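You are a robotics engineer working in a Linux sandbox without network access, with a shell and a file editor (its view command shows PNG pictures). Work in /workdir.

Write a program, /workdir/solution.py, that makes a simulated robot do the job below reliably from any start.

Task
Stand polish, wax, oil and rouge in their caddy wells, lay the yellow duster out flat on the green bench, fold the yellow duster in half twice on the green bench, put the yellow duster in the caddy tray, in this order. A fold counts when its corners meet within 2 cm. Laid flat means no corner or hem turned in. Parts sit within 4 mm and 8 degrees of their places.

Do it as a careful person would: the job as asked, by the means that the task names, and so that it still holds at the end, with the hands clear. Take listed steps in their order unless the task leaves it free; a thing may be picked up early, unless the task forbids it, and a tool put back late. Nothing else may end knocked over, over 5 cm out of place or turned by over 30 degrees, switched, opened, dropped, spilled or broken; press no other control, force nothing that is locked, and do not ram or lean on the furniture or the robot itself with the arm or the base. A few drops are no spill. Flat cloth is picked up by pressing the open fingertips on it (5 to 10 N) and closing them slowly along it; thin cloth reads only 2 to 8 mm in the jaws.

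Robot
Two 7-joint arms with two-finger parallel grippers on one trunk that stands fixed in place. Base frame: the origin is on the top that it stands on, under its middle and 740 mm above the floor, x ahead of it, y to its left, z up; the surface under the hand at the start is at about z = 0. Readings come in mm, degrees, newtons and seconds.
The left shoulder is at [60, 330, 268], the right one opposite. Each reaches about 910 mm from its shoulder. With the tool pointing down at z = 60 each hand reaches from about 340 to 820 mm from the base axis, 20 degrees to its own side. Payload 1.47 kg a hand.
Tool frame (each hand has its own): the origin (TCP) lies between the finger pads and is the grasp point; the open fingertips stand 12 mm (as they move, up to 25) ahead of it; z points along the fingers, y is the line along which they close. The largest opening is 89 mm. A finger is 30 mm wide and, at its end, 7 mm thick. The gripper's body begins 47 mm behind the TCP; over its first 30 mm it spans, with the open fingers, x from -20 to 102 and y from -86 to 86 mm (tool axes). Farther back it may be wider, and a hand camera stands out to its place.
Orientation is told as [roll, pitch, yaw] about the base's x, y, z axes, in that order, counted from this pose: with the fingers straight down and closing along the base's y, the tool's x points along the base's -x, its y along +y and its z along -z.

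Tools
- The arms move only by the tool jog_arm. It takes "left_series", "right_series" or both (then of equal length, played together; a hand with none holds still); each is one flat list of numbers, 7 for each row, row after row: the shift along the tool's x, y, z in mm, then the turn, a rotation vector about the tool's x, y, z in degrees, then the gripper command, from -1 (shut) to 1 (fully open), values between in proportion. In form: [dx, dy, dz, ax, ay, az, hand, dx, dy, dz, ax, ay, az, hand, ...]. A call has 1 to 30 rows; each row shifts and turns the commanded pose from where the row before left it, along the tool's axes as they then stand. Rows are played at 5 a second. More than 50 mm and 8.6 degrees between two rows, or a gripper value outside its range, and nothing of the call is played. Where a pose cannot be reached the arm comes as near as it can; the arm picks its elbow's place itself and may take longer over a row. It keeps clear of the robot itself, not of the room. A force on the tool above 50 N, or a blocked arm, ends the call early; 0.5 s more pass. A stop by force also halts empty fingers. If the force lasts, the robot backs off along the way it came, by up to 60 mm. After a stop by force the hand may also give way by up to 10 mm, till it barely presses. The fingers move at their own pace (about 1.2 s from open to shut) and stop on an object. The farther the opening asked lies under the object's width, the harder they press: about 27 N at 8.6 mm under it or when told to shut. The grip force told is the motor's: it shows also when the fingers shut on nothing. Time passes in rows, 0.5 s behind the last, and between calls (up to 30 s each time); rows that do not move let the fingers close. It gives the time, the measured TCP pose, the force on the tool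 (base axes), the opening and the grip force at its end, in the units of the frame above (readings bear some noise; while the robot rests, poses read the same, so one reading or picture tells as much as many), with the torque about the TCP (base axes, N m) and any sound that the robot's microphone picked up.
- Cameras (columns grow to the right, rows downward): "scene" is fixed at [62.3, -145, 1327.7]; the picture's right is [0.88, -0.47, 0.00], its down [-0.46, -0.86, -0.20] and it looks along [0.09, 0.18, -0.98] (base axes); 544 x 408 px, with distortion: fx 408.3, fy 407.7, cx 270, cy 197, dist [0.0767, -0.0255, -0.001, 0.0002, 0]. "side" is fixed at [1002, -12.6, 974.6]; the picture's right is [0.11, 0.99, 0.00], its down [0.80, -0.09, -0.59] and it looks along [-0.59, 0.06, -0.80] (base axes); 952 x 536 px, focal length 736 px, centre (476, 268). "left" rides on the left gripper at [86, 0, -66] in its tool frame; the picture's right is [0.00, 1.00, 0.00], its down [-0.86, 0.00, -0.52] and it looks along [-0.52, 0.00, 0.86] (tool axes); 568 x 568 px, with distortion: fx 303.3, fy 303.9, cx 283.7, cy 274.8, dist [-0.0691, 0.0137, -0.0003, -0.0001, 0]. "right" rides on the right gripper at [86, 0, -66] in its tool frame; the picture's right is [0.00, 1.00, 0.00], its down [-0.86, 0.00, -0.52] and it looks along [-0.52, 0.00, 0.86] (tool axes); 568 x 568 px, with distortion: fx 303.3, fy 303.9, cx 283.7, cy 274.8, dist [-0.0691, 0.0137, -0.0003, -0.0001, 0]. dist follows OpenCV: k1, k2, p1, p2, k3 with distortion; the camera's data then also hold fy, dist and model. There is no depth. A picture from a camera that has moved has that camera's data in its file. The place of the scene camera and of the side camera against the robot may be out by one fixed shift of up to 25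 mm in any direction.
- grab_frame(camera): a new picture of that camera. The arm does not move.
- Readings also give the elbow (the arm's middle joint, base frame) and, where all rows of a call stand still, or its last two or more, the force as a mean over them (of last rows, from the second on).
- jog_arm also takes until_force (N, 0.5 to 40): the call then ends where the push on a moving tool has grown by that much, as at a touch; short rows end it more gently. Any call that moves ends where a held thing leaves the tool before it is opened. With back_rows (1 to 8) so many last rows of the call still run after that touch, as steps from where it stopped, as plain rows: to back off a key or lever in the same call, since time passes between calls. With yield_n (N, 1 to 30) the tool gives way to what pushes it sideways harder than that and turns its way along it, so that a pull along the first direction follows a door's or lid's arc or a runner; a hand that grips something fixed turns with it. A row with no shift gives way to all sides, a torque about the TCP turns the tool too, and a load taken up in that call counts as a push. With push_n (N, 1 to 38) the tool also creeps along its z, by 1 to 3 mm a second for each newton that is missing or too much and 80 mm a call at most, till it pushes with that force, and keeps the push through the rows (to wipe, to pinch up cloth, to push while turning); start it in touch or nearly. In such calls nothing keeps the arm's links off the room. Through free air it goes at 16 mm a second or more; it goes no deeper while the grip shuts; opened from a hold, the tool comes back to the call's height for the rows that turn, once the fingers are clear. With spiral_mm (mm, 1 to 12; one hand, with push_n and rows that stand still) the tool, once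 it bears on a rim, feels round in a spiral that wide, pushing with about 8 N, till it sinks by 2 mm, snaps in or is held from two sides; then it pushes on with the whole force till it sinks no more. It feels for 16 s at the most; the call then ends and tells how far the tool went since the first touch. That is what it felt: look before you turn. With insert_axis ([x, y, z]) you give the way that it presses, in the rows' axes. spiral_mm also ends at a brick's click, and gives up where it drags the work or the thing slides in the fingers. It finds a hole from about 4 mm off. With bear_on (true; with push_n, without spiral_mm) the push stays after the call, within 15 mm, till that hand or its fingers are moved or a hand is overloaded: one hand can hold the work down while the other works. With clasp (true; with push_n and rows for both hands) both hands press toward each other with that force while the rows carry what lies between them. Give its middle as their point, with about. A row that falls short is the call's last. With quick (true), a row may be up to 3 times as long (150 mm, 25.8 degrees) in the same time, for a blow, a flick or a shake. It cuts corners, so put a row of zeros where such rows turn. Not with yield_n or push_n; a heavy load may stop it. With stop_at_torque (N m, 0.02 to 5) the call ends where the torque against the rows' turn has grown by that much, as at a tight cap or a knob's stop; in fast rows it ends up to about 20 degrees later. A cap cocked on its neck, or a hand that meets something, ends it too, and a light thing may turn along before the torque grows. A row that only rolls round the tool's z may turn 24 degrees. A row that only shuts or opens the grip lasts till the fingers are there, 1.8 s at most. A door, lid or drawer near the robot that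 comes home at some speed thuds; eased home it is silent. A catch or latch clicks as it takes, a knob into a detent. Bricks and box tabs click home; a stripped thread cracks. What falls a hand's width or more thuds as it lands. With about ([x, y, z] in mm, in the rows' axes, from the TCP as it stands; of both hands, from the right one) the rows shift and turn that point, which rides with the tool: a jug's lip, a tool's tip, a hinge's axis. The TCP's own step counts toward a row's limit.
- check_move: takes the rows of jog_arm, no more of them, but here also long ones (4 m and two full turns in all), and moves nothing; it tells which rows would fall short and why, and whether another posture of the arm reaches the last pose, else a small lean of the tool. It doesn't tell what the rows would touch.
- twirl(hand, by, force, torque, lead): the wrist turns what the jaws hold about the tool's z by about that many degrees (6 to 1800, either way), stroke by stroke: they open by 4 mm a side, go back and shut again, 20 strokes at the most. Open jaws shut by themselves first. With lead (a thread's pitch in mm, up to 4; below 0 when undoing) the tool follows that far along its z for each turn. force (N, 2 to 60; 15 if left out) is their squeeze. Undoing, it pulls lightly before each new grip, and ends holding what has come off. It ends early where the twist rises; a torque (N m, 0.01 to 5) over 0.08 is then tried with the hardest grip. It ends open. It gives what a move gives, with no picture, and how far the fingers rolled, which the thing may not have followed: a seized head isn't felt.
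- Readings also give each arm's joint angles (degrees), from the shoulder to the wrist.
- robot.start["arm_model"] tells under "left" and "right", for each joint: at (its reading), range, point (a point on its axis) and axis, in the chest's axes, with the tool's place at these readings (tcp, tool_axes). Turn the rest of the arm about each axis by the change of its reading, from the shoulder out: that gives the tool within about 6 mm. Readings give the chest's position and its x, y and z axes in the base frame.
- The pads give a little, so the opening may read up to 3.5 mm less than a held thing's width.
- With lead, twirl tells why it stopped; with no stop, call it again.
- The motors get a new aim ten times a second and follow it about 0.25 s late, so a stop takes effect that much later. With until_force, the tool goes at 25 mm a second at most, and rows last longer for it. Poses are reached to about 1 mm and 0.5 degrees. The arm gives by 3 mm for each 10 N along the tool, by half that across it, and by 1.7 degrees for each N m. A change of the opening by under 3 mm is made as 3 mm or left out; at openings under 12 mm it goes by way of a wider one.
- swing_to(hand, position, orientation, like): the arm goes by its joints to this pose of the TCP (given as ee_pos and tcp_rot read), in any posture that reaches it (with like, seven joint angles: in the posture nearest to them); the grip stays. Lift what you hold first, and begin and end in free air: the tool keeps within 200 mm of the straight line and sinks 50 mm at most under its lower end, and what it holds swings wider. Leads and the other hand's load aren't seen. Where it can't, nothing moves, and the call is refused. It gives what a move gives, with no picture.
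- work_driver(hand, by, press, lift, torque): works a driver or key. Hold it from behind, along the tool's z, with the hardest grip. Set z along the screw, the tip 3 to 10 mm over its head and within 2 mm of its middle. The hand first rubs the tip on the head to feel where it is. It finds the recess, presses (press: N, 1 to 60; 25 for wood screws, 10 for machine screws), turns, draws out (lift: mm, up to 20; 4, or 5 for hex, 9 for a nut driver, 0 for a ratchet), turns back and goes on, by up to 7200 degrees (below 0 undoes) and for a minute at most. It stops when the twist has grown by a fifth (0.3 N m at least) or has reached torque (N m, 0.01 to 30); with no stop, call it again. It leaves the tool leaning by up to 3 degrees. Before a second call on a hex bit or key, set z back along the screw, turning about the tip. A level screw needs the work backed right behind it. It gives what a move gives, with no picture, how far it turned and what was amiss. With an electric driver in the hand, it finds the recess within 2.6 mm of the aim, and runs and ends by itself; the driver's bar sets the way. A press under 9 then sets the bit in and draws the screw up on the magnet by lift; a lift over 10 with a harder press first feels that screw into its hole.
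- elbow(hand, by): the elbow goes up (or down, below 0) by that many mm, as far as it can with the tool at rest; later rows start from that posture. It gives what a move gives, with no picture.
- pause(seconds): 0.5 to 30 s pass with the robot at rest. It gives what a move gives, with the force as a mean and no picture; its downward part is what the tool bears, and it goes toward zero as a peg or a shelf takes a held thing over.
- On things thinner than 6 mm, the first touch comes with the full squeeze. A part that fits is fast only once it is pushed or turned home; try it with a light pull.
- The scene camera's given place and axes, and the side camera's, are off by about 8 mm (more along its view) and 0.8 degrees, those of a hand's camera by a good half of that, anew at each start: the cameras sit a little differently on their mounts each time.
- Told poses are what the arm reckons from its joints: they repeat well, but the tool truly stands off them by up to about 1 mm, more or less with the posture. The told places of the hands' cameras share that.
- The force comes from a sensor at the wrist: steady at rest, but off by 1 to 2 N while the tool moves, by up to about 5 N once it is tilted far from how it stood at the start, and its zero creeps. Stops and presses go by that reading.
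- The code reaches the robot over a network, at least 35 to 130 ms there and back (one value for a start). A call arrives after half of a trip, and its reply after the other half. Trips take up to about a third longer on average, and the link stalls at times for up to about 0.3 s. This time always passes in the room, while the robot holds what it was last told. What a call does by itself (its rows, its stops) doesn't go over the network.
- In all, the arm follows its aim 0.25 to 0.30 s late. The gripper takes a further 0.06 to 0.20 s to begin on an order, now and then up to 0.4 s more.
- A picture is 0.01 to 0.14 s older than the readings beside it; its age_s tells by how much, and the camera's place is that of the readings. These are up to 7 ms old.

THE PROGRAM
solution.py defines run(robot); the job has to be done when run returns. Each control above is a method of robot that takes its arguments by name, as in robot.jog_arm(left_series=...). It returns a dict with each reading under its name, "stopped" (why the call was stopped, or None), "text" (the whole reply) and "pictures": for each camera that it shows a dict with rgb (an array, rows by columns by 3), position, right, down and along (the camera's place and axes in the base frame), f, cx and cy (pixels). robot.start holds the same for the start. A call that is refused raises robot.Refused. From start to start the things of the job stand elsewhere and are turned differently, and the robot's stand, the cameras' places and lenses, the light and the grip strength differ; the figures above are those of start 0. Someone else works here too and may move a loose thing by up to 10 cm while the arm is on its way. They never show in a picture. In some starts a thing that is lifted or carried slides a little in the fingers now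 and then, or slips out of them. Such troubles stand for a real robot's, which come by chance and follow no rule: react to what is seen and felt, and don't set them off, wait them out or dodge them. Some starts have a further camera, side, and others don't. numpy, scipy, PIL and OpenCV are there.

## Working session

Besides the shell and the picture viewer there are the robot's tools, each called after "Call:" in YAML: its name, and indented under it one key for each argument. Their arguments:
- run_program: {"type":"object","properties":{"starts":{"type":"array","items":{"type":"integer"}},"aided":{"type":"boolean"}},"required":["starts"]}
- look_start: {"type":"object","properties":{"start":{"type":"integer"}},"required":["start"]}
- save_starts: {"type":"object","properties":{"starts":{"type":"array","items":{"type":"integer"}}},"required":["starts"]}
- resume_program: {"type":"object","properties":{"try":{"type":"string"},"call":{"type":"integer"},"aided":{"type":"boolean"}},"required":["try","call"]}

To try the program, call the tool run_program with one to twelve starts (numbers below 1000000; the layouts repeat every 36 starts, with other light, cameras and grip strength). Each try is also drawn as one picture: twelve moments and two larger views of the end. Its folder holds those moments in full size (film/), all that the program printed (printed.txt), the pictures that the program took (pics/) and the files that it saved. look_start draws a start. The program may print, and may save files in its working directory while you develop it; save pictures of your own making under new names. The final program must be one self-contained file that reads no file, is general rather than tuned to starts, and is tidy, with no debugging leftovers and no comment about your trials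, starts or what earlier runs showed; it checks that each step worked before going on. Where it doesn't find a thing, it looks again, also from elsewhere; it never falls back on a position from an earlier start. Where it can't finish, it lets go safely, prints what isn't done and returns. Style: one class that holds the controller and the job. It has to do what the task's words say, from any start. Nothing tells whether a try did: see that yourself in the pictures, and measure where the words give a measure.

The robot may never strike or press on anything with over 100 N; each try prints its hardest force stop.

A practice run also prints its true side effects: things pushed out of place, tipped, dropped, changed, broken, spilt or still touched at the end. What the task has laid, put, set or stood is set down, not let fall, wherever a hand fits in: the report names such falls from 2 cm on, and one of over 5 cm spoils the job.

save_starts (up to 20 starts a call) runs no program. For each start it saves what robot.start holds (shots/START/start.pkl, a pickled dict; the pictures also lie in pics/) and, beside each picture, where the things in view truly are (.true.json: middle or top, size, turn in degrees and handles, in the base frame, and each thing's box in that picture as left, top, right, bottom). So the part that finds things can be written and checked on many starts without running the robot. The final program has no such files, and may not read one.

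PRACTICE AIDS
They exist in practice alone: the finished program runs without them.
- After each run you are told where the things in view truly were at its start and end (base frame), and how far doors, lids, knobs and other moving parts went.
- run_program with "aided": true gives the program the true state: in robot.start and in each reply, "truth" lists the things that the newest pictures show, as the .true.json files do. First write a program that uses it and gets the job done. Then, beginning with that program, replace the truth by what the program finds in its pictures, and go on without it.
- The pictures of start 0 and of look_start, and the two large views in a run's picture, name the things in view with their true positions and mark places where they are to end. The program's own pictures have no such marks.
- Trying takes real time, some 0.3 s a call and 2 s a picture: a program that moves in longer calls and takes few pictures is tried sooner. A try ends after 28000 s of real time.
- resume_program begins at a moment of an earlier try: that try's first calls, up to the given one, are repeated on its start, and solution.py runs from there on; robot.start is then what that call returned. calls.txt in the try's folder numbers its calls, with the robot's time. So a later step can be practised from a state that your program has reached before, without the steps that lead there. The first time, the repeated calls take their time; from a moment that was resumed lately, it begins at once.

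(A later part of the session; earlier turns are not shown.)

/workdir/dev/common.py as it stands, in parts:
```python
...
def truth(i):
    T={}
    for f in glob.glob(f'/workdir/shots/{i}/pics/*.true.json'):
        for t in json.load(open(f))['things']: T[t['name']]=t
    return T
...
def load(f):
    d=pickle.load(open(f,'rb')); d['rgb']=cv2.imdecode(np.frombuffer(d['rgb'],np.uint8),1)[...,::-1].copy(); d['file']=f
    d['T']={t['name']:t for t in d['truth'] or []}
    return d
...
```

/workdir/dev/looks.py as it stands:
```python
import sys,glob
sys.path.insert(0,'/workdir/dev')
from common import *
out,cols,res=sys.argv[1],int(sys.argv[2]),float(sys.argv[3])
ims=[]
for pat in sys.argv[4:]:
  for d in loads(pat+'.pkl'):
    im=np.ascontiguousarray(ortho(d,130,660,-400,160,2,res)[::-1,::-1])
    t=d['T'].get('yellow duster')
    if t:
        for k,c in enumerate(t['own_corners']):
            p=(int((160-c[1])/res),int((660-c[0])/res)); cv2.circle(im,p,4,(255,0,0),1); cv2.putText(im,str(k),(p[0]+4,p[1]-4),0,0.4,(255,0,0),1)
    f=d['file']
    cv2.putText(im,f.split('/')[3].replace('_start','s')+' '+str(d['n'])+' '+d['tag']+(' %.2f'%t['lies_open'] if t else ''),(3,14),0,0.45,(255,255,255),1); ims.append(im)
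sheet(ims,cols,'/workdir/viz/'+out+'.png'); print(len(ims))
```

View /workdir/viz/a.png

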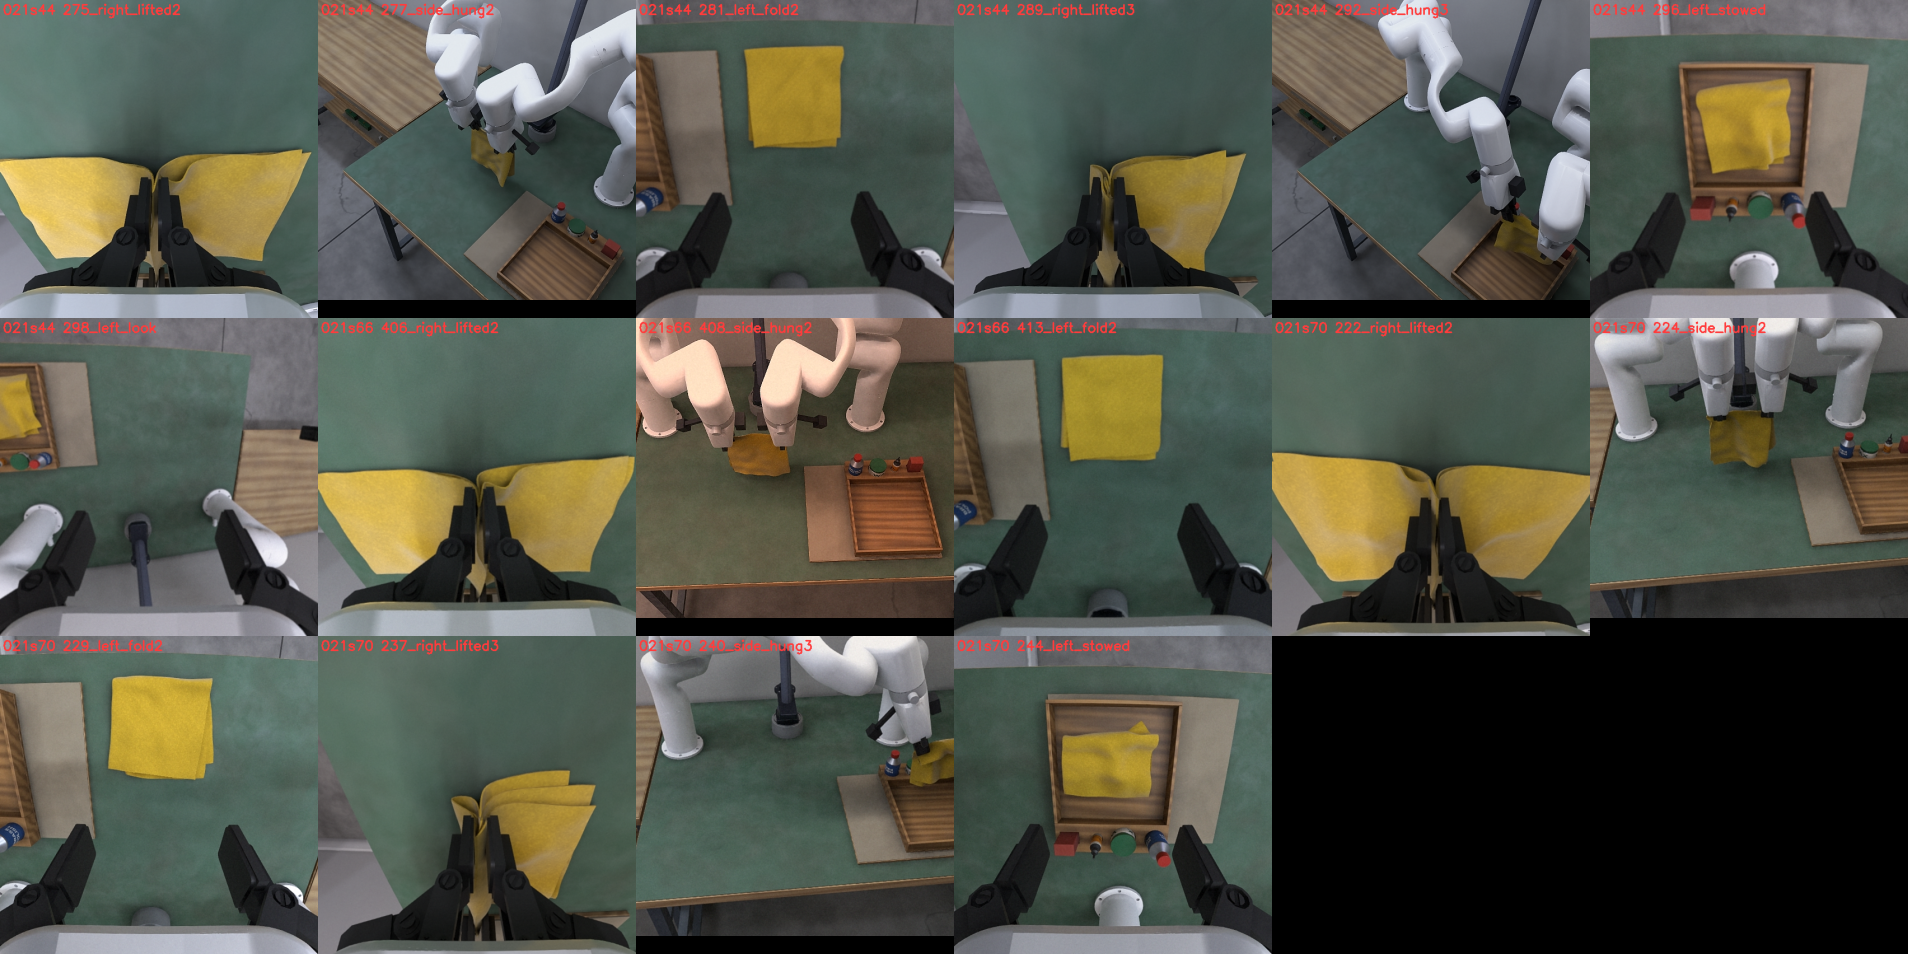

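```bash
cd /workdir; ls runs | tr '\n' ' '; for s in runs/01[0-6]_*; do n=$(grep -c -i "fold2" $s/log.txt 2>/dev/null); if [ "$n" != "0" ]; then echo == $s; grep -E "TRUE (fold|stow)|snap|pinched|VAR" $s/log.txt | awk '/fold1/{f=1} f{print}' | cut -c1-190 | head -14; fi; done | head -120
```

```text
003_start0 004_start0 004_start15 004_start2 004_start5 005_start0 005_start1 005_start19 005_start29 005_start3 005_start34 005_start4 005_start7 006_start0 006_start10 006_start15 006_start2 006_start21 006_start24 007_start0 007_start10 007_start15 007_start17 007_start18 007_start2 007_start21 007_start23 007_start25 007_start27 007_start31 007_start32 008_start0 008_start12 009_start0 009_start10 009_start15 009_start17 009_start18 009_start2 009_start21 009_start23 009_start25 009_start27 009_start31 009_start32 010_start0 011_start0 012_start0 013_start0 014_start0 015_start0 016_start0 016_start10 016_start15 016_start17 016_start18 016_start2 016_start21 016_start23 016_start25 016_start27 016_start31 016_start32 017_start18 018_start0 018_start1 018_start14 018_start19 018_start23 018_start25 018_start29 018_start3 018_start30 018_start32 018_start34 018_start7 019_start18 020_start18 021_start39 021_start40 021_start41 021_start42 021_start44 021_start48 021_start50 021_start55 021_start58 021_start65 021_start66 021_start70 == runs/014_start0
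[2 157s 3r] TRUE fold1 [[243, -107, 3], [578, -110, 4], [580, -107, 3], [243, -108, 1]] 8.0 49.0 sides [2.2, 335.0, 3.7, 337.0]
[6 173s 81r] pinched [['left', [412.3, 40.7, 26.6], [-1.9, 0.3, 21.1], 6.5], ['right', [415.7, -92.6, 27.2], [2.1, 0.8, 19.6], 3.6]]
[7 173s 84r] snap shut [[272, -106, 3], [559, -107, 4], [565, -105, 4], [270, -107, 1]] 21.0 0.4
[9 175s 106r] snap lifted [[272, -96, 3], [548, -107, 4], [553, -104, 4], [270, -97, 1]] 54.0 0.4
[11 178s 132r] snap hung [[267, -99, 34], [295, -106, 29], [288, -106, 22], [266, -99, 27]] 193.0 0.1
[13 183s 172r] snap laid [[329, -95, 7], [341, -106, 1], [325, -104, 1], [323, -96, 5]] 30.0 0.2
[16 189s 185r] TRUE fold2 [[330, -99, 7], [341, -108, 1], [326, -106, 1], [325, -99, 5]] 16.0 26.0 sides [5.4, 15.4, 15.1, 8.1]
[20 199s 220r] pinched [['left', [470.6, 42.3, 27.1], [3.1, -0.2, 12.5], 5.6], ['right', [466.8, -96.8, 28.6], [2.9, 0.5, 11.7], 13.3]]
[21 199s 222r] snap shut [[331, -96, 7], [341, -105, 1], [326, -102, 1], [325, -95, 5]] 22.0 0.2
[23 202s 241r] snap lifted [[330, -100, 5], [336, -106, 1], [322, -103, 1], [320, -96, 6]] 59.0 0.2
[25 205s 261r] snap hung [[379, -98, 131], [384, -94, 116], [401, -27, 71], [393, -10, 72]] 282.0 0.1
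[28 214s 308r] snap laid [[359, 285, 16], [365, 286, 15], [345, 352, 15], [323, 367, 20]] 73.0 0.2
[31 221s 322r] snap end [[358, 285, 16], [365, 286, 15], [345, 352, 15], [323, 367, 20]] 67.0 0.3
== runs/016_start0
[115 278s 828r] TRUE fold1 [[585, -115, 3], [582, -123, 7], [248, -120, 6], [251, -121, 3]] 11.0 52.0 max 337.1
[119 290s 862r] pinched [['left', [422.7, 26.0, 26.6], [-3.9, 0.4, 27.3], 4.1], ['right', [419.9, -105.7, 27.0], [-2.5, -0.3, 27.8], 2.7]]
[121 291s 869r] snap lifted [[568, -115, 3], [561, -121, 9], [269, -119, 5], [268, -117, 2]] 41.0 0.4
[123 294s 889r] snap hung [[305, -79, 1], [296, -116, 28], [252, -119, 32], [302, -49, 1]] 194.0 0.1
[127 305s 924r] TRUE fold2 [[342, -91, 3], [346, -119, 2], [338, -119, 4], [318, -36, 1]] 32.0 29.0 max 87.6
[133 317s 956r] pinched [['left', [467.4, 22.8, 27.9], [1.4, -0.5, 23.0], 7.1], ['right', [464.6, -109.5, 27.6], [0.4, -0.5, 23.4], 3.6]]
[135 318s 964r] snap lifted [[341, -92, 2], [351, -121, 1], [346, -122, 4], [316, -40, 1]] 45.0 0.2
[138 326s 999r] snap hung [[323, 322, 51], [342, 307, 47], [324, 279, 99], [308, 365, 51]] 231.0 0.1
[142 337s 1041r] TRUE stowed [[327, 314, 23], [359, 308, 15], [356, 274, 17], [317, 369, 42]] 61.0 24.0 max 105.7
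== runs/016_start10
[106 244s 796r] TRUE fold1 [[244, -120, 3], [245, -123, 1], [585, -119, 1], [571, -112, 16]] 16.0 52.0 max 341.0
[111 257s 840r] pinched [['left', [417.9, 30.4, 26.2], [-2.6, 0.1, 21.9], 4.0], ['right', [420.2, -105.6, 28.5], [2.1, 0.0, 18.4], 11.2]]
[113 258s 847r] snap lifted [[267, -115, 6], [268, -117, 1], [555, -111, 1], [535, -105, 17]] 46.0 0.4
[115 261s 868r] snap hung [[261, -113, 29], [277, -115, 20], [279, -104, 20], [304, -100, 45]] 194.0 0.1
[119 272s 911r] TRUE fold2 [[324, -120, 8], [319, -117, 1], [323, -105, 1], [344, -110, 1]] 21.0 27.0 max 26.0
[123 282s 946r] pinched [['left', [446.6, 23.9, 27.7], [4.9, -0.7, 21.9], 4.8], ['right', [442.2, -109.4, 28.5], [3.8, 1.7, 23.2], 5.1]]
[125 283s 953r] snap lifted [[322, -115, 5], [313, -109, 1], [317, -96, 1], [336, -102, 1]] 46.0 0.2
[128 291s 995r] snap hung [[322, 290, 101], [292, 326, 70], [288, 333, 79], [333, 349, 77]] 236.0 0.1
[132 302s 1033r] TRUE stowed [[355, 277, 15], [323, 323, 36], [323, 338, 15], [385, 349, 15]] 50.0 25.0 max 78.0
== runs/016_start18
[79 196s 599r] TRUE fold1 [[586, -121, 1], [577, -116, 15], [248, -125, 5], [251, -122, 1]] 15.0 53.0 max 338.0
[83 213s 669r] pinched [['left', [422.7, 27.4, 26.4], [-1.0, -0.6, 19.9], 4.0], ['right', [423.8, -109.2, 27.2], [0.2, 0.1, 20.8], 6.8]]
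[85 215s 685r] snap lifted [[564, -121, 1], [552, -115, 15], [271, -123, 5], [273, -120, 1]] 43.0 0.5
[87 218s 709r] snap hung [[283, -121, 22], [299, -112, 34], [268, -125, 28], [281, -117, 24]] 192.0 0.1
[91 229s 761r] TRUE fold2 [[327, -122, 1], [355, -109, 1], [325, -126, 7], [324, -121, 1]] 20.0 27.0 max 35.0
[95 239s 796r] pinched [['left', [435.3, 24.8, 27.7], [4.5, 1.0, 22.6], 9.2], ['right', [437.3, -114.8, 29.0], [4.4, 0.4, 29.4], 11.2]]
[97 240s 807r] snap lifted [[317, -113, 1], [342, -101, 1], [327, -124, 7], [314, -111, 1]] 46.0 0.2
[100 248s 857r] snap hung [[328, 282, 101], [351, 291, 101], [305, 274, 122], [326, 286, 106]] 237.0 0.1
[104 258s 903r] TRUE stowed [[348, 278, 15], [363, 297, 15], [358, 271, 23], [345, 285, 16]] 43.0 25.0 max 27.7
== runs/016_start23
[105 286s 1013r] TRUE fold1 [[254, -123, 5], [256, -122, 3], [591, -117, 1], [587, -120, 3]] 10.0 53.0 max 337.1
[110 327s 1204r] pinched [['left', [432.8, 27.4, -18.4], [2.8, 1.2, 24.9], 91.2], ['right', [429.5, -107.3, -18.0], [0.6, -2.6, 32.4], 91.5]]
[112 328s 1218r] snap lifted [[291, -126, 5], [293, -125, 3], [557, -122, 1], [553, -123, 3]] 34.0 0.4
== runs/016_start31
[88 238s 732r] TRUE fold1 [[588, -115, 8], [583, -118, 1], [248, -118, 1], [252, -123, 4]] 19.0 52.0 max 340.1
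[93 278s 960r] pinched [['left', [424.9, 26.3, 11.4], [-2.0, 0.2, 26.9], 55.9], ['right', [424.4, -105.2, -18.2], [-5.8, -3.0, 40.8], 91.7]]
[95 279s 969r] snap lifted [[560, -114, 7], [569, -105, 1], [274, -112, 1], [285, -119, 4]] 32.0 0.4
```

```bash
cd /workdir; sed -n '/def trail/,$p' exp/e_cloth_016.py | head -90; cat src/x5.py; cat runs/021_start41/moves.txt | sed -n '1,1p' | cut -c1-300; python3 - <<'E'
import sys; sys.path.insert(0,'/workdir/dev')
from common import *
d=load('/workdir/runs/021_start41/p295_left_fold2.pkl'); print(d['T']['yellow duster'])
print([ (k,v.get('centre',v.get('top')),v.get('size')) for k,v in truth(0).items()])
E
```

```text
    def trail(self, start, way, angle, gap, twist, length, leans, run=80, slide=60, low=33):
        """Lay what hangs from the hands down from start along way, and let go."""
        top = length + FINGERTIP + 14
        stages = [(0, top, None), (0, top, 4), (run, top - run / 2.2, None), (length + slide - 30, low + 17, None), (length + slide, low, None)]
        self.carry([(start + way * ahead + UP * z, angle, gap, leans, None, rows) for ahead, z, rows in stages], twist, step=18)
        self.check_hold(HANDS)
        end = start + way * (length + slide + 10)
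        self.carry([(end + UP * (low + 5), angle, gap, leans, 40, 4), (end + UP * (low + 5), angle, gap, leans, None, 2),
                    (end + UP * 75, angle, gap, leans), (end + UP * 130, angle, gap, leans)], twist)

    def fold_once(self, corners):
        ends = self.midline(corners, toward(0))
        line, twist, leans = unit(ends[0] - ends[1]), {"left": 180, "right": 180}, ((8, -20), (-12, -20))
        self.pinch({hand: (end - SIDE_OF[hand] * 12 * line, heading(line) + 180) for hand, end in zip(HANDS, ends)}, 50)
        middle, _, gap = self.bar()
        x, y = self.spot
        self.carry([([x, middle[1], 200], 0, gap, leans), ([x, y - 85, 200], 0, gap, leans)], twist)
        self.trail(np.array([x, y - 85, 0]), np.array([0, 1.0, 0]), 0, gap, twist, 140, leans)

    def fold_again(self, corners, width=60, push=20, bias=0.0):
        ends = self.midline(corners, toward(90))
        line, twist, leans = unit(ends[0] - ends[1]), {"left": 180, "right": 0}, ((-20, 0),) * 2
        self.pinch({hand: (end - SIDE_OF[hand] * 13 * line + across(line) * bias, heading(line) + twist[hand])
                    for hand, end in zip(HANDS, ends)}, width, push)
        self.snap("right", "lifted")
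        middle, _, gap = self.bar()
        self.carry([([middle[0], middle[1], 200], 90, gap), ([290, middle[1], 200], 90, gap, leans)], twist)
        self.snap("side", "hung")
        self.trail(np.array([290, middle[1], 0]), np.array([1.0, 0, 0]), 90, gap, twist, 165 - width / 2, leans, low=35)

    def stow(self, corners, width=56, inset=4, push=22, draw=1.0):
        far = np.argmax((corners + np.roll(corners, -1, 0))[:, 0])
        ends = corners[(far + 1) % 4], corners[far]
        line, twist, leans = unit(ends[0] - ends[1]), {"left": 180, "right": 0}, ((-15, 0), (0, 22))
        inward = across(line)
        self.pinch({hand: (end - SIDE_OF[hand] * 14 * line + inward * (inset + width / 2), heading(line) + twist[hand])
                    for hand, end in zip(HANDS, ends)}, width, push, inward * draw * width / 2)
        self.snap("right", "lifted")
        middle, angle, gap = self.bar()
        start = self.on_caddy(self.caddy, TRAY - [91, 0], CADDY_FLOOR)
        self.carry([([middle[0] - 70, middle[1], 140], angle, gap), ([390, middle[1], 290], 90, gap),
                    ([390, start[1], 290], 90, gap, leans), (start + 216 * UP, 90, gap, leans)], twist)
        self.snap("side", "hung")
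        self.trail(start, np.r_[toward(self.caddy[2]), 0], 90 + self.caddy[2], gap, twist, 165 - width - inset, leans, run=44, slide=25, low=39)
class X(Dev):
    def picture(self):
        v = Dev.picture(self); t = self.tr("duster")
        if t:
            c = np.array(t["own_corners"]); self.note("TRUE", self.tag, c.astype(int), t["top_z"], 100 * t["lies_open"], "max", np.linalg.norm(c - c[:, None], axis=2).max())
        return v
    def crease(self, ends, width, inset, extra=6):
        ways = {h: unit(self.mid - e) for h, e in zip(HANDS, ends)}
        grips = {}
        for h, e in zip(HANDS, ends):
            grips[h] = e + ways[h] * (width / 2 + inset), (heading(ways[h]) + 90) % 180 + (180 if h == "left" else 0)
        self.note("crease", grips)
        self.press(grips, width, 8)
        self.snap("right", "pressed")
        self.move({h: [(self.pos(h) + np.r_[ways[h], 0] * width / 4, None, 0, 6), (None, None, None, 4)] for h in HANDS}, push_n=8)
        self.note([self.opening(h) for h in HANDS]); self.snap("right", "shut")
        self.move({h: [(self.pos(h) - np.r_[ways[h], 0] * (width / 4 + extra), None, width, 6), (None, None, None, 2)] for h in HANDS}, push_n=5)
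        self.snap("right", "opened")
        self.move({h: [(self.pos(h) + 40 * UP,)] for h in HANDS}, yield_n=30)
        self.snap("right", "up")
def run(robot):
    j = X(robot); j.caddy = np.array([400, 351, 0.0]); j.brink = 595.0; j.board_edge = 120
    j.mount = np.array([0.302, -1.859, 1.28, -0.152, 0.128, -0.012]); j.spot = np.array([418.0, -80])
    j.mark("look"); view, ring = j.look_at_duster(); j.lies_flat(ring)
    for width, inset in ((38, 9), (44, 8)):
        c = j.quadrangle(ring)[0]; far = np.argmax((c + np.roll(c, -1, 0))[:, 0]); j.mid = c.mean(0)
        j.crease((c[(far + 2) % 4], c[far]), width, inset)
        j.mark("ironed"); view, ring = j.look_at_duster(); j.lies_flat(ring)
1 5.8 jog_arm None ([396.1, 43.0, 386.6], [53.4, 8.3, -6.9, 79.9, -10.9, 107.7, -44.6], [121.0, 257.9, 550.0], 88.8, [0.9, 0.1, 0.4]) ([369.5, -429.8, 259.1], [-14.8, -29.8, -2.6, 139.4, -1.3, 70.2, -16.4], [-37.0, -306.9, 548.0], 88.8, [-0.2, -0.2, 0.0])
{'name': 'yellow duster', 'centre': [464.0, -63.0, 4.0], 'corners': [[546.0, -143.0, 18.0], [548.0, 22.0, 15.0], [380.0, 26.0, 8.0], [378.0, -140.0, 3.0]], 'top_z': 18.0, 'own_corners': [[392.0, -142.0, 2.0], [383.0, -139.0, 2.0], [378.0, -140.0, 3.0], [381.0, -142.0, 4.0]], 'lies_open': 0.26}
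[('small oil bottle', [512.0, 170.0, 53.0], [20.0, 20.0, 88.0]), ('brass polish bottle', [258.0, 191.0, 57.0], [38.0, 38.0, 95.0]), ('wax tin', [365.0, 142.0, 34.0], [48.0, 48.0, 50.0]), ('red rouge bar', [310.0, 186.0, 44.0], [36.0, 24.0, 70.0]), ('yellow duster', [315.0, -111.0, 21.0], None), ('green bench', [200.0, 195.0, 0.0], [1190.0, 790.0]), ('caddy tray', [429.0, 351.0, 14.0], [210.0, 212.0]), ('oak polishing caddy', [400.0, 351.0, 25.0], [224.0, 284.0, 32.0]), ('polishing board', [400.0, 295.0, 5.0], [350.0, 300.0, 9.0])]
```

```bash
cd /workdir; for s in 48 55 50 42; do echo == $s; grep -E "bench [0-9]|flat\?|TRUE (haul|look)" runs/021_start$s/log.txt | awk '/bench/{print} /TRUE/{t=$0; n=split($0,a," "); v=a[n-2]} /flat/{ if (v>=98) {print substr(t,1,130); print substr($0,index($0,"flat"),200)} }' | head -9; done; python3 dev/looks.py a 6 1.8 '021_start40/p[23]*look*' | tail -1
```

```text
== 48
[91 195s 314r] bench 598.0 118.0
[226 501s 1408r] TRUE hauled [[592, -250, 1], [580, 77, 18], [258, 91, 1], [254, -243, 2]] 18.0 100.0 max 477.3
flat? [[254.7, -243.3], [591.3, -249.6], [593.8, 84.6], [261.0, 90.0]] [333.4, 336.7, 334.2, 332.8] blunt 11.2 wavy 7.5 cover 103.0
[249 554s 1550r] TRUE hauled [[255, -249, 5], [283, 65, 1], [591, 91, 1], [593, -243, 1]] 11.0 100.0 max 478.0
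flat? [[256.1, -248.2], [592.6, -243.3], [588.5, 91.5], [263.2, 87.0]] [335.3, 336.5, 334.7, 325.3] blunt 15.3 wavy 12.8 cover 102.8
[269 594s 1643r] TRUE hauled [[256, -256, 4], [275, 64, 1], [590, 81, 1], [593, -245, 1]] 15.0 99.0 max 474.5
flat? [[257.1, -256.2], [592.6, -246.7], [594.4, 82.5], [259.6, 81.4]] [337.6, 335.6, 329.1, 334.8] blunt 14.4 wavy 15.9 cover 101.7
[290 645s 1785r] TRUE hauled [[256, -250, 4], [277, 72, 1], [593, 84, 1], [594, -246, 1]] 10.0 100.0 max 474.5
flat? [[257.0, -250.6], [592.0, -247.3], [592.1, 84.4], [263.5, 88.7]] [339.3, 335.0, 331.7, 328.7] blunt 11.3 wavy 9.1 cover 102.9
== 55
[143 325s 534r] bench 596.0 118.0
[254 583s 1361r] TRUE hauled [[254, -245, 1], [287, 29, 1], [591, 88, 1], [591, -244, 1]] 12.0 100.0 max 473.8
flat? [[255.2, -244.3], [590.1, -244.4], [588.0, 87.2], [257.8, 50.4]] [294.7, 335.0, 331.6, 332.2] blunt 3.6 wavy 25.8 cover 101.0
[275 640s 1514r] TRUE hauled [[255, -250, 1], [286, 25, 1], [588, 87, 1], [592, -243, 1]] 11.0 99.0 max 473.8
flat? [[254.9, -250.0], [590.3, -244.6], [586.1, 88.4], [255.8, 43.4]] [293.4, 335.5, 333.1, 333.4] blunt 4.1 wavy 26.5 cover 100.9
[296 685s 1646r] TRUE hauled [[254, -246, 1], [285, 28, 1], [589, 90, 1], [592, -242, 1]] 12.0 100.0 max 474.5
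flat? [[254.9, -246.7], [590.2, -243.1], [585.8, 90.0], [255.7, 46.9]] [293.5, 335.3, 333.0, 332.9] blunt 3.7 wavy 26.7 cover 100.9
[358 823s 2016r] TRUE hauled [[254, -249, 1], [286, 26, 1], [589, 88, 1], [592, -243, 1]] 11.0 100.0 max 475.2
flat? [[253.8, -249.7], [589.4, -243.7], [586.9, 87.8], [255.8, 44.8]] [294.5, 335.6, 331.5, 333.9] blunt 4.5 wavy 27.4 cover 101.3
== 50
[106 238s 357r] bench 597.0 68.0
[364 824s 2228r] TRUE hauled [[583, -306, 1], [262, -285, 22], [256, 38, 1], [589, 26, 9]] 22.0 99.0 max 474.6
flat? [[253.3, -291.5], [584.2, -307.8], [590.7, 25.3], [255.3, 38.1]] [329.7, 331.4, 333.2, 335.6] blunt 4.8 wavy 5.2 cover 102.4
[386 870s 2358r] TRUE hauled [[592, -298, 1], [266, -289, 21], [256, 36, 1], [592, 34, 7]] 21.0 100.0 max 473.8
flat? [[257.8, -297.4], [592.9, -300.8], [595.2, 32.4], [257.1, 35.6]] [333.0, 335.1, 333.1, 338.2] blunt 3.8 wavy 2.9 cover 103.0
[529 1223s 3507r] TRUE hauled [[255, -296, 1], [584, -291, 1], [585, 39, 10], [257, 37, 1]] 11.0 99.0 max 470.3
flat? [[255.1, -297.9], [590.6, -296.9], [588.8, 40.6], [259.5, 35.7]] [333.6, 335.6, 337.5, 329.3] blunt 10.1 wavy 7.8 cover 102.5
[552 1279s 3658r] TRUE hauled [[591, -297, 3], [265, -286, 13], [259, 37, 1], [590, 36, 6]] 13.0 100.0 max 470.9
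flat? [[251.9, -296.1], [586.7, -298.2], [591.3, 35.9], [258.7, 40.0]] [336.2, 334.8, 334.2, 332.6] blunt 10.5 wavy 7.9 cover 103.1
== 42
[138 292s 434r] bench 597.0 119.0
[219 478s 1031r] TRUE hauled [[582, -256, 1], [282, -225, 1], [255, 87, 3], [590, 75, 1]] 15.0 99.0 max 473.9
flat? [[261.1, -250.0], [582.1, -254.9], [585.6, 75.6], [255.7, 86.8]] [336.8, 321.1, 330.4, 330.2] blunt 14.1 wavy 13.8 cover 101.9
[239 520s 1133r] TRUE hauled [[585, -250, 1], [282, -223, 1], [255, 89, 3], [580, 78, 1]] 13.0 98.0 max 473.1
flat? [[265.2, -249.6], [583.9, -247.6], [573.3, 69.2], [255.6, 89.6]] [339.3, 318.7, 317.0, 318.3] blunt 13.9 wavy 16.1 cover 100.9
[261 579s 1304r] TRUE hauled [[257, 84, 1], [268, -229, 21], [588, -249, 1], [594, 79, 1]] 21.0 100.0 max 469.5
flat? [[252.5, -240.0], [588.6, -248.6], [591.5, 81.2], [256.3, 83.0]] [323.1, 336.2, 329.8, 335.2] blunt 8.6 wavy 10.0 cover 102.1
[279 618s 1378r] TRUE hauled [[256, 88, 1], [268, -227, 21], [588, -246, 1], [592, 83, 1]] 21.0 99.0 max 470.9
flat? [[252.5, -238.1], [586.6, -244.4], [588.3, 85.6], [255.4, 86.5]] [324.6, 334.1, 330.0, 332.9] blunt 8.5 wavy 10.1 cover 102.1
9
```

```bash
cd /workdir; cat src/d_parts.py
```

```text
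    # ---------------------------------------------------------------- handling the parts

    def leaning(self, point, axes):
        """The left hand's pose, leant as far as is needed to keep the elbow off the wall and the wrist in reach."""
        point = np.asarray(point, float)
        degree = rot(np.cross(UP, unit((point - SHOULDER["left"]) * [1, 1, 0])))
        for _ in range(40):
            if self.elbow_lean("left", point, axes) > ELBOW_LEAN:
                axes = degree @ axes
            elif self.arm_shape("left", point, axes)[2] > REACH[1] - 8:
                axes = degree.T @ axes
        return point, axes

    def look_from(self, eye, target, yaw):
        point, axes = self.viewpoint(eye, target, yaw)
        self.move({"left": [(self.off_wall("left", point, axes), axes, OPEN)], "right": [self.park("right")]})
        self.straighten("left")
        return self.picture()

    def survey(self, wide=False):
        """Pictures of the bench from three sides, or more; finds the caddy in them."""
        self.mark("survey")
        stands = [([400, -60, 420], [380, 180, 30], 90), ([560, 230, 410], [370, 190, 30], 180), ([400, 420, 420], [390, 200, 30], 270)]
        if wide:
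            stands += [([380, 260, 520], [380, 400, 30], 90), ([380, 120, 480], [380, -60, 30], 270), ([350, 150, 480], [420, 120, 30], 30)]
        views = [self.look_from(*stand) for stand in stands]
        for guess in (self.caddy, *map(self.find_caddy, views)):
            if guess is None:
                continue
            caddy, mount, share = self.fit_caddy(views, guess, calibrate=self.caddy is None)
            self.note("caddy", caddy, mount, 100 * share)
            if share > 0.5:
                if self.caddy is None:
                    near = self.look_from(self.on_caddy(caddy, [20, 0], 250), self.on_caddy(caddy, [-80, 0]), 200)
                    self.mount = mount
                    caddy, self.mount, _ = self.fit_caddy([*views, near], caddy, calibrate=True, reaches=(6, 4, 3, 2, 2))
                    self.note("calibrated", caddy, self.mount)
                self.caddy = caddy
                return views
        if not wide:
            return self.survey(True)
        raise Hitch("the caddy is nowhere to be seen")

    def find_parts(self, wanted):
        """Poses of the parts, looking from more sides unless the wanted ones show at once."""
        for wide in (False, True):
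            views = self.survey(wide)
            poses = {name: self.find_part(views, name) for name in PARTS}
            if all(poses[name] is not None for name in wanted):
                break
        return {name: pose for name, pose in poses.items() if pose is not None}

    def in_well(self, name, pose):
        if pose is None:
            return False
        middle = pose[0] + 35 * pose[1][:, 2] - self.on_caddy(self.caddy, WELLS[name], CADDY_FLOOR + 35)
        return np.linalg.norm(middle[:2]) < 8 and abs(middle[2]) < 11 and abs(pose[1][2, 2]) > 0.95

    def obstacles(self, poses):
        """Points on these parts, on the caddy and on the foot of the left arm."""
        pillar = [[*(SHOULDER["left"][:2] + radius * toward(angle)), height]
                  for angle in range(-120, 121, 10) for radius, height in ((68, 10), (55, 50), (55, 90), (55, 130))]
        return np.concatenate([self.on_caddy(self.caddy, self.caddy_edges()[0]), pillar,
                               *(self.surface(name, pose) for name, pose in poses.items())])

    @staticmethod
    def clearance(point, axes, opening, obstacles):
        """The least gap between the points and the hand, on its way in along its z."""
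        x, y, z = ((obstacles - point) @ axes).T
        y = np.abs(y) - opening / 2
        finger = np.max([np.abs(x) - 15, -y, y - 9 - 0.7 * np.maximum(-z, 0), z - FINGERTIP], 0)
        body = np.max([x - 102, -x - np.where(z < -77, 45, 20), y + opening / 2 - 86, z + 47], 0)
        return np.minimum(finger, body).min()

    def grasp(self, name, pose, spin, pitch):
        """Tool pose and width for a grip, spun about the part's axis and pitched away from it."""
        part, (foot, frame) = PARTS[name], pose
        axes = frame @ rot([0, 0, spin]) @ rot([0, pitch, 0]) @ DOWN
        width = 36 if name == "rouge" and spin % 180 else part["width"]
        point = foot + frame[:, 2] * np.interp(abs(pitch), (0, 45), (part["grip"], max(0.53 * part["profile"][-1][0], 32)))
        lowest = (point + (FINGERTIP + 2) * axes[:, 2])[2] - 13 * abs(axes[2, 0]) - (width / 2 + 20) * abs(axes[2, 1])
        back = max(self.surface(name, pose)[:, 2].min() + 2 - lowest, 0) / max(-axes[2, 2], 0.1)
        return point - back * axes[:, 2], axes, width, back

    def plan_grasp(self, name, poses):
        """Spin and pitch of the best grip: along the part if it can be, else so that it can be stood up."""
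        pose, plans = poses[name], []
        others = self.obstacles({other: at for other, at in poses.items() if other != name})
        if pose[1][2, 2] > 0.75:
            choices = [(spin, pitch) for spin in range(0, 360, 90 if name == "rouge" else 10) for pitch in (0, 20, 35, 50)]
        else:
            level = np.degrees(np.arctan2(pose[1][2, 1], pose[1][2, 0]))
            level = 90 * round(level / 90) if name == "rouge" else level
            choices = [(level + (pitch < 0) * 180, pitch) for pitch in (55, 65, 72, 90, 105, 120, -60, -75, -90, -105, -120)]
        for spin, pitch in choices:
            point, axes, width, back = self.grasp(name, pose, spin, pitch)
            roll = abs(self.roll_at("left", point, axes))
            if roll > 168 or back > 24 or not self.can_reach("left", point, axes):
                continue
            gap = min(self.clearance(point, axes, width + 20, others), 3 + self.clearance(point, axes, 200, self.surface(name, pose)),
                      point[2] - 47 * axes[2, 2] + min(102 * axes[2, 0], -20 * axes[2, 0]) - 9)
            regrips = 0 if pitch == 0 and width == PARTS[name]["width"] else 1 if 0 <= pitch < 80 else 2
            tilt = np.linalg.norm(self.split(axes)[0])
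            cost = 30 * regrips + 8 * max(6 - gap, 0) - min(gap, 20) + 0.02 * roll + 0.3 * max(roll - 130, 0) + 0.1 * tilt + self.rng.uniform(0, 2)
            plans.append((cost, spin, pitch, gap))
        self.note("plans", name, sorted(plans)[:2])
        if not plans or min(plans)[3] < -4:
            raise Hitch(f"there is no room to grip the {name}")
        return min(plans)[1:3]

    def take(self, name, poses):
        """Grip the part; returns how it lies in the hand: its foot in the tool's frame and the pitch."""
        spin, pitch = self.plan_grasp(name, poses)
        point, axes, width, _ = self.grasp(name, poses[name], spin, pitch)
        hover = point - 75 * axes[:, 2]
        self.go("left", (*self.leaning([*hover[:2], 240], axes), OPEN))
        self.straighten("left")
        self.go("left", self.leaning(hover, axes))
        self.mark(name + "_hover")
        view = self.picture()
        tilt = 0.1 if poses[name][1][2, 2] > 0.999 else 3
        pose = self.fit_part([view], name, poses[name], (10, 10, 1.5, tilt, tilt, 10), (16, 10, 6, 4, 3))
        share = self.match([view], name, pose, 3)
        self.note("hover", name, pose[0], 100 * pose[1][:, 2], 100 * share)
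        if share < 0.4 or np.linalg.norm(pose[0] - poses[name][0]) > 14:
            raise Hitch(f"the {name} is no longer where it was")
        point, axes, width, _ = self.grasp(name, pose, spin, pitch)
        sweep = np.array([[[x, side * y, FINGERTIP] for x in range(-18, 19, 4)] for y in width / 2 + np.arange(4, 23, 3) for side in (1, -1)])
        colours = self.sample(view["image"], self.project(view, point + sweep @ axes.T))
        self.note("cloth under fingers", int(np.sum((self.yellowness(colours) > 0.5) & (colours[..., 1] > 65))))
        if np.sum((self.yellowness(colours) > 0.5) & (colours[..., 1] > 65)) > 2 and self.tug_duster(point[:2], poses):
            raise Hitch(f"the duster lay against the {name}")
        self.go("left", (None, None, width + 20, 2), self.leaning(point - 45 * axes[:, 2], axes), step=20)
        if self.go("left", (point, axes), step=5, until_force=6):
            raise Hitch(f"the hand met something on its way to the {name}")
        self.go("left", (None, None, width - 8, 4), (None, None, None, 2))
        self.note("gripped", name, self.opening("left"), self.pos("left"), self.force("left"))
        if not -5 < self.opening("left") - width < 3:
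            raise Hitch(f"the {name} is not square in the jaws")
        return (pose[0] - self.pos("left")) @ self.ori("left") * [1, 0, 1], pitch, width

    def tug_duster(self, place, poses):
        """Pull the duster a little away from this place; False if there is nowhere to take hold of it."""
        self.mark("tug")
        view = self.look_from([max(place[0], 380), place[1] - 20, 420], [*(place - [0, 50]), 0], 180)
        ring = self.outline(view, 8)
        if ring is None or np.linalg.norm(ring - place, axis=1).min() > 60:
            return False
        obstacles = self.obstacles(poses)
        inner = ring + 18 * across(unit(np.roll(ring, -5, 0) - np.roll(ring, 5, 0)))
        for grip in sorted(inner[::6], key=lambda grip: np.linalg.norm(grip - place)):
            point = np.array([*grip, FINGERTIP])
            for yaw in (90, 135, 180, 225):
                if self.can_reach("left", point, tool(yaw)) and self.clearance(point, tool(yaw), BITE, obstacles) > 12:
                    end = np.clip(grip + 110 * unit(unit(grip - place) - [0, 1]), [250, -250], [500, np.inf])
                    self.pinch({"left": (grip, yaw)}, BITE)
                    self.go("left", ([*end, 60],), (None, None, BITE + 10, 3), ([*end, 180],), step=20)
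                    return True
        return False

    def check_part(self, view, name, hold):
        """How the part lies in the hand by now."""
        foot, pitch, width = hold
        if abs(self.opening("left") - width) > 5.5:
            raise Hitch(f"the {name} has left the hand")
        point, axes = self.pos("left"), self.ori("left")
        spin = 0 if width == PARTS[name]["width"] else 90
        start = point + axes @ foot, axes @ DOWN @ rot([0, -pitch, 0]) @ rot([0, 0, spin])
        pose = self.fit_part([view], name, start, (4, 0.7, 8, 0.7, 8, 0.7), (24, 14, 8, 5, 4), axes)
        share, top = self.match([view], name, pose, 4), pose[1][:, 2] @ axes
        seen = (pose[0] - point) @ axes * [1, 0, 1], np.degrees(np.arctan2(top[0], -top[2])), width
        self.note("in hand", name, "was", hold, "seen", seen, 100 * share)
        if share < 0.4:
            return hold
        slid = np.linalg.norm(seen[0] - foot) > 3 or abs(seen[1] - pitch) > 3
        return seen if slid else ((foot + seen[0]) / 2, pitch, width)

    def lift_over(self, name, poses, place, axes):
        """Take what the hand holds to this place, no higher than the way asks for."""
        point, now = self.pos("left"), self.ori("left")
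        points = self.obstacles({other: at for other, at in poses.items() if other != name})
        way = np.linspace(point[:2], place, 40)
        aside = np.linalg.norm(points[:, None, :2] - way, axis=2).min(1)
        reach = np.linalg.norm(self.surface(name, poses[name])[:, :2] - point[:2], axis=1).max()
        hang = point[2] - self.surface(name, poses[name])[:, 2].min()
        tops = points[:, 2] + np.where(aside < reach + 15, hang, np.where(aside < 70, FINGERTIP + 8, 0))
        height = max(CADDY_TOP + hang, tops[aside < 135].max(initial=0), point[2]) + 16
        self.go("left", (point + 14 * UP,), self.leaning([*point[:2], height], now), self.leaning([*place, height], axes), step=25)
        self.straighten("left")

    def release(self, width):
        """Open the jaws and draw the hand off what it has set down."""
        point, axes = self.pos("left"), self.ori("left")
        clear = point - 50 * axes[:, 2]
        self.go("left", (None, None, min(width + 16, OPEN), 4), self.leaning(clear, axes), self.leaning(clear + 45 * UP, axes), step=20)
        yaw = self.split(axes)[1]
        self.go("left", (*self.leaning([max(clear[0], 340), clear[1], 260], tool(yaw)), OPEN))

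    def seat(self, name, poses, hold):
        """Stand the part in its well."""
        self.lift_over(name, poses, self.on_caddy(self.caddy, WELLS[name] + [80, 0])[:2], tool(270 + self.caddy[2]))

        def over_well(height):
            axes = tool(270 + self.caddy[2]) @ rot([0, hold[1], 0])
            return self.on_caddy(self.caddy, WELLS[name], height) - axes @ hold[0], axes

        point, axes = over_well(CADDY_TOP + 17)
        self.go("left", ([*self.pos("left")[:2], point[2]], axes), (point, axes), (None, None, None, 2), step=25)
        self.mark(name + "_held")
        view = self.picture()
        hold = self.check_part(view, name, hold)
        caddy, _, share = self.fit_caddy([view], self.caddy, reaches=(18, 10, 6, 4, 4), turn=0.3)
        self.note("well", self.on_caddy(caddy, WELLS[name]), "was", self.on_caddy(self.caddy, WELLS[name]), 100 * share)
        if share < 0.35:
            raise Hitch("the caddy is no longer where it was")
        self.caddy = caddy
        self.go("left", over_well(CADDY_TOP + 7), step=10)
        self.go("left", over_well(CADDY_FLOOR - 8), step=4, until_force=4)

        def depth():
            return CADDY_TOP - (self.pos("left") + self.ori("left") @ hold[0])[2]

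        self.note("down", name, depth(), self.force("left"))
        for spiral in (4, 7):
            if depth() < 20:
                self.go("left", (None, None, None, 3), push_n=8, spiral_mm=spiral)
                self.note("spiral", name, depth(), self.force("left"))
        if depth() < 12:
            raise Hitch(f"the {name} does not go into its well")
        self.release(hold[2])

    def set_in_tray(self, name, poses, hold):
        """Stand the part in the tray, or lay it there so that the next grip can stand it up."""
        def stance():
            pitch = hold[1]
            axes = tool(self.caddy[2] + (90 if standing or pitch > 0 else 270)) @ rot([0, pitch - (0 if standing else 90 * np.sign(pitch)), 0])
            bottom = self.surface(name, (axes @ hold[0], axes @ DOWN @ rot([0, -pitch, 0]) @ rot([0, 0, spin])))[:, 2].min()
            return np.array([*place, CADDY_FLOOR - bottom]), axes

        standing, spin = -15 < hold[1] < 80, 0 if hold[2] == PARTS[name]["width"] else 90
        others = self.obstacles({other: at for other, at in poses.items() if other != name})
        places = self.on_caddy(self.caddy, TRAY + np.outer([10, 45, -20], [1, 0]) + [0, -45 if standing else 35])[:, :2]
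        place = max(places, key=lambda place: min(np.linalg.norm(others[:, :2] - place, axis=1).min(), 55))
        point, axes = stance()
        turn = self.split(axes)[1] - self.split(self.ori("left"))[1]
        self.lift_over(name, poses, place, rot([0, 0, turn]) @ self.ori("left"))
        self.go("left", (point + 45 * UP, axes), (None, None, None, 2), step=20)
        self.mark(name + "_tray")
        hold = self.check_part(self.picture(), name, hold)
        point, axes = stance()
        self.go("left", (point + 14 * UP, axes), step=15)
        self.go("left", (point - 14 * UP,), step=3, until_force=3)
        self.note("tray", name, self.pos("left") - point, self.force("left"))
        self.release(hold[2])

    def back_off(self):
        """Put down in the tray whatever part the left hand has, and raise the hand."""
        width = self.opening("left")
        if width > self.grip["left"] + 3 and self.pos("left")[2] > 85:
            place = self.on_caddy(self.caddy, TRAY)[:2]
            height = max(self.pos("left")[2], 125)
            self.go("left", self.leaning([*self.pos("left")[:2], height], self.ori("left")), ([*place, height],), step=25)
            self.go("left", ([*place, CADDY_FLOOR + FINGERTIP],), step=4, until_force=3)
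        self.release(width if width > self.grip["left"] + 3 else self.grip["left"] - 16)

    def fill_wells(self):
        """Stand the parts in their wells, in order; returns those that are not there in the end."""
        tries = dict.fromkeys(PARTS, 0)
        while True:
            hopeful = [name for name in PARTS if tries[name] < 9]
            poses = self.poses = self.find_parts(hopeful)
            missing = [name for name in PARTS if not self.in_well(name, poses.get(name))]
            name = next((name for name in missing if name in hopeful), None)
            if name is None:
                return missing
            tries[name] += 1
            if name not in poses:
                tries[name] += 3
                continue
            try:
                hold = self.take(name, poses)
                if hold[1] == 0 and hold[2] == PARTS[name]["width"]:
                    self.seat(name, poses, hold)
                else:
                    self.set_in_tray(name, poses, hold)
            except Hitch as hitch:
                self.note("HITCH", hitch)
                self.persist(self.back_off)
```

```bash
cd /workdir; python3 dev/looks.py a 7 2.1 '021_start40/p[12]*_[lh]*' '021_start50/p2[1-9]*_[lh]*' '021_start66/p[12]*_look*' | tail -1; cat dev/dry4.py; cat dev/load_sol.py
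```

```text
37
"""Kinematic dry run of the cloth primitives on synthetic outlines."""
from load_sol import *
S=build('a_head','b_motion','c_vision','c2_parts','d_parts','e_cloth'); J=S['CaddyJob']; HANDS=S['HANDS']
class Dry:
    class Refused(Exception): pass
    def __init__(s):
        s.start=start(0); s.now=dict(s.start); s.warn={}; s.tag=''
    def jog_arm(s,until_force=None,**kw):
        for h in HANDS:
            if h+'_series' not in kw: continue
            p=np.array(s.now[h+'_ee_pos']);R=Rotation.from_euler('xyz',s.now[h+'_tcp_rot'],degrees=True).as_matrix()@DOWN
            rows=np.reshape(kw[h+'_series'],(-1,7)); assert len(rows)<=30
            if until_force==2.5: rows=rows[:2]
            j7=s.now[h+'_joint angles'][6]
            for r in rows:
                assert np.linalg.norm(r[:3])<=50 and np.linalg.norm(r[3:6])<=8.6,r
                p=p+R@r[:3];R=R@rot(r[3:6])
                az,lean,reach=J.arm_shape(h,p,R); lean=J.elbow_lean(J,h,p,R); roll=J.roll_at(J,h,p,R)
                if lean>124 or reach>636 or reach<138 or abs(roll)>168: s.warn.setdefault((s.tag,h),[]).append((p.round().tolist(),round(lean),round(reach),round(roll)))
            s.now[h+'_joint angles']=[-S['SIDE_OF'][h]*az,0,0,0,0,0,roll]
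            s.now[h+'_ee_pos']=p.tolist();s.now[h+'_tcp_rot']=Rotation.from_matrix(R@DOWN).as_euler('xyz',degrees=True).tolist();s.now[h+'_opening']=max(7,(rows[-1,6]+1)*44.35)
        s.now['stopped']=None
        return dict(s.now)
    def elbow(s,**k): return dict(s.now)
def square(c,turn,a=335,b=335):
    R=rot([0,0,turn])[:2,:2]; P=np.array([[-a,-b],[a,-b],[a,b],[-a,b]])/2@R.T+c
    return P,np.concatenate([np.linspace(p,q,int(np.linalg.norm(p-q)/2),endpoint=False) for p,q in zip(P,np.roll(P,-1,0))])
if __name__=='__main__':
  for edge in (120,70):
    r=Dry(); j=J(r); j.note=j.mark=j.snap=lambda *a:None; j.v=dict(ahead=14,w1=50,in2=13,inset=10)
    j.caddy=np.array([400,edge+231,0.]); j.brink=598; j.board_edge=edge; j.spot=np.array([584,edge-35])-165
    j.poses={n:(j.on_caddy(j.caddy,S['WELLS'][n],14),np.eye(3)) for n in S['PARTS']}
    j.picture=lambda:None
    def cf(place,folds,floor=0.):
        j.look_from([place[0] - 20, place[1] + 20 * (folds == 1), floor + (440, 320)[folds - 1]], [*place, floor], 180)
        return square(place,0,335 if folds==1 else 168,168)[0]
    j.check_fold=cf
    home=lambda: j.look_from([j.spot[0]-15,j.spot[1]+100,560],[j.spot[0]-15,j.spot[1],0],180)
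    for turn in (0,8,-8):
        P,ring=square(j.spot,turn)
        for k,nm in enumerate(('right','far','left','near')):
          for a,b in ((P[k],P[(k+1)%4]),(P[(k+1)%4],P[k])):
            pl={'left':j.corner_grip(ring,a,b,54),'right':j.corner_grip(ring,b,a,54)}; ang=(S['heading'](a-b)+90)%360-90
            if not -20<ang<200: continue
            tw=j.twist_for(pl,54); print(edge,turn,nm,round(ang),tw)
            if tw: r.tag='spread %d %s'%(turn,nm); home(); j.spread_once(ring,pl,tw,54)
        r.tag='haul%d'%turn; home(); P2,ring2=square(j.spot+[100,10],turn); ring2[:,0]=np.minimum(ring2[:,0],600); print('haul',j.haul_in(ring2))
        r.tag='f1 %d'%turn; home(); c=j.fold_once(P); r.tag='f2'; c=j.fold_again(c); r.tag='stow'; j.stow(c)
    r.tag='fetch'; home(); P,ring=square(j.caddy[:2]+[29,0],0,168,168)
    j.draw_out(ring,[dict(place=P[k],edges=[S['unit'](P[k-1]-P[k]),S['unit'](P[(k+1)%4]-P[k])],odds=.5) for k in range(4)])
    for k,v in r.warn.items(): print(k,len(v),v[0],max(v,key=lambda w:w[2]))
import sys; sys.path[:0]=['/workdir/dev']
from common import *
def build(*parts):
    ns={'__name__':'sol'}
    exec(compile(''.join(open('/workdir/src/%s.py'%p).read() for p in parts),'sol','exec'),ns); return ns
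class FakeRobot:
    start=start(0)
    class Refused(Exception): pass
def view(d):
    d['image']=cv2.GaussianBlur(d['rgb'].astype(np.float32),(0,0),0.7); return d
def job(ns):
    j=ns['CaddyJob'](FakeRobot); j.note=lambda *a:None; j.mark=lambda *a:None; return j
```

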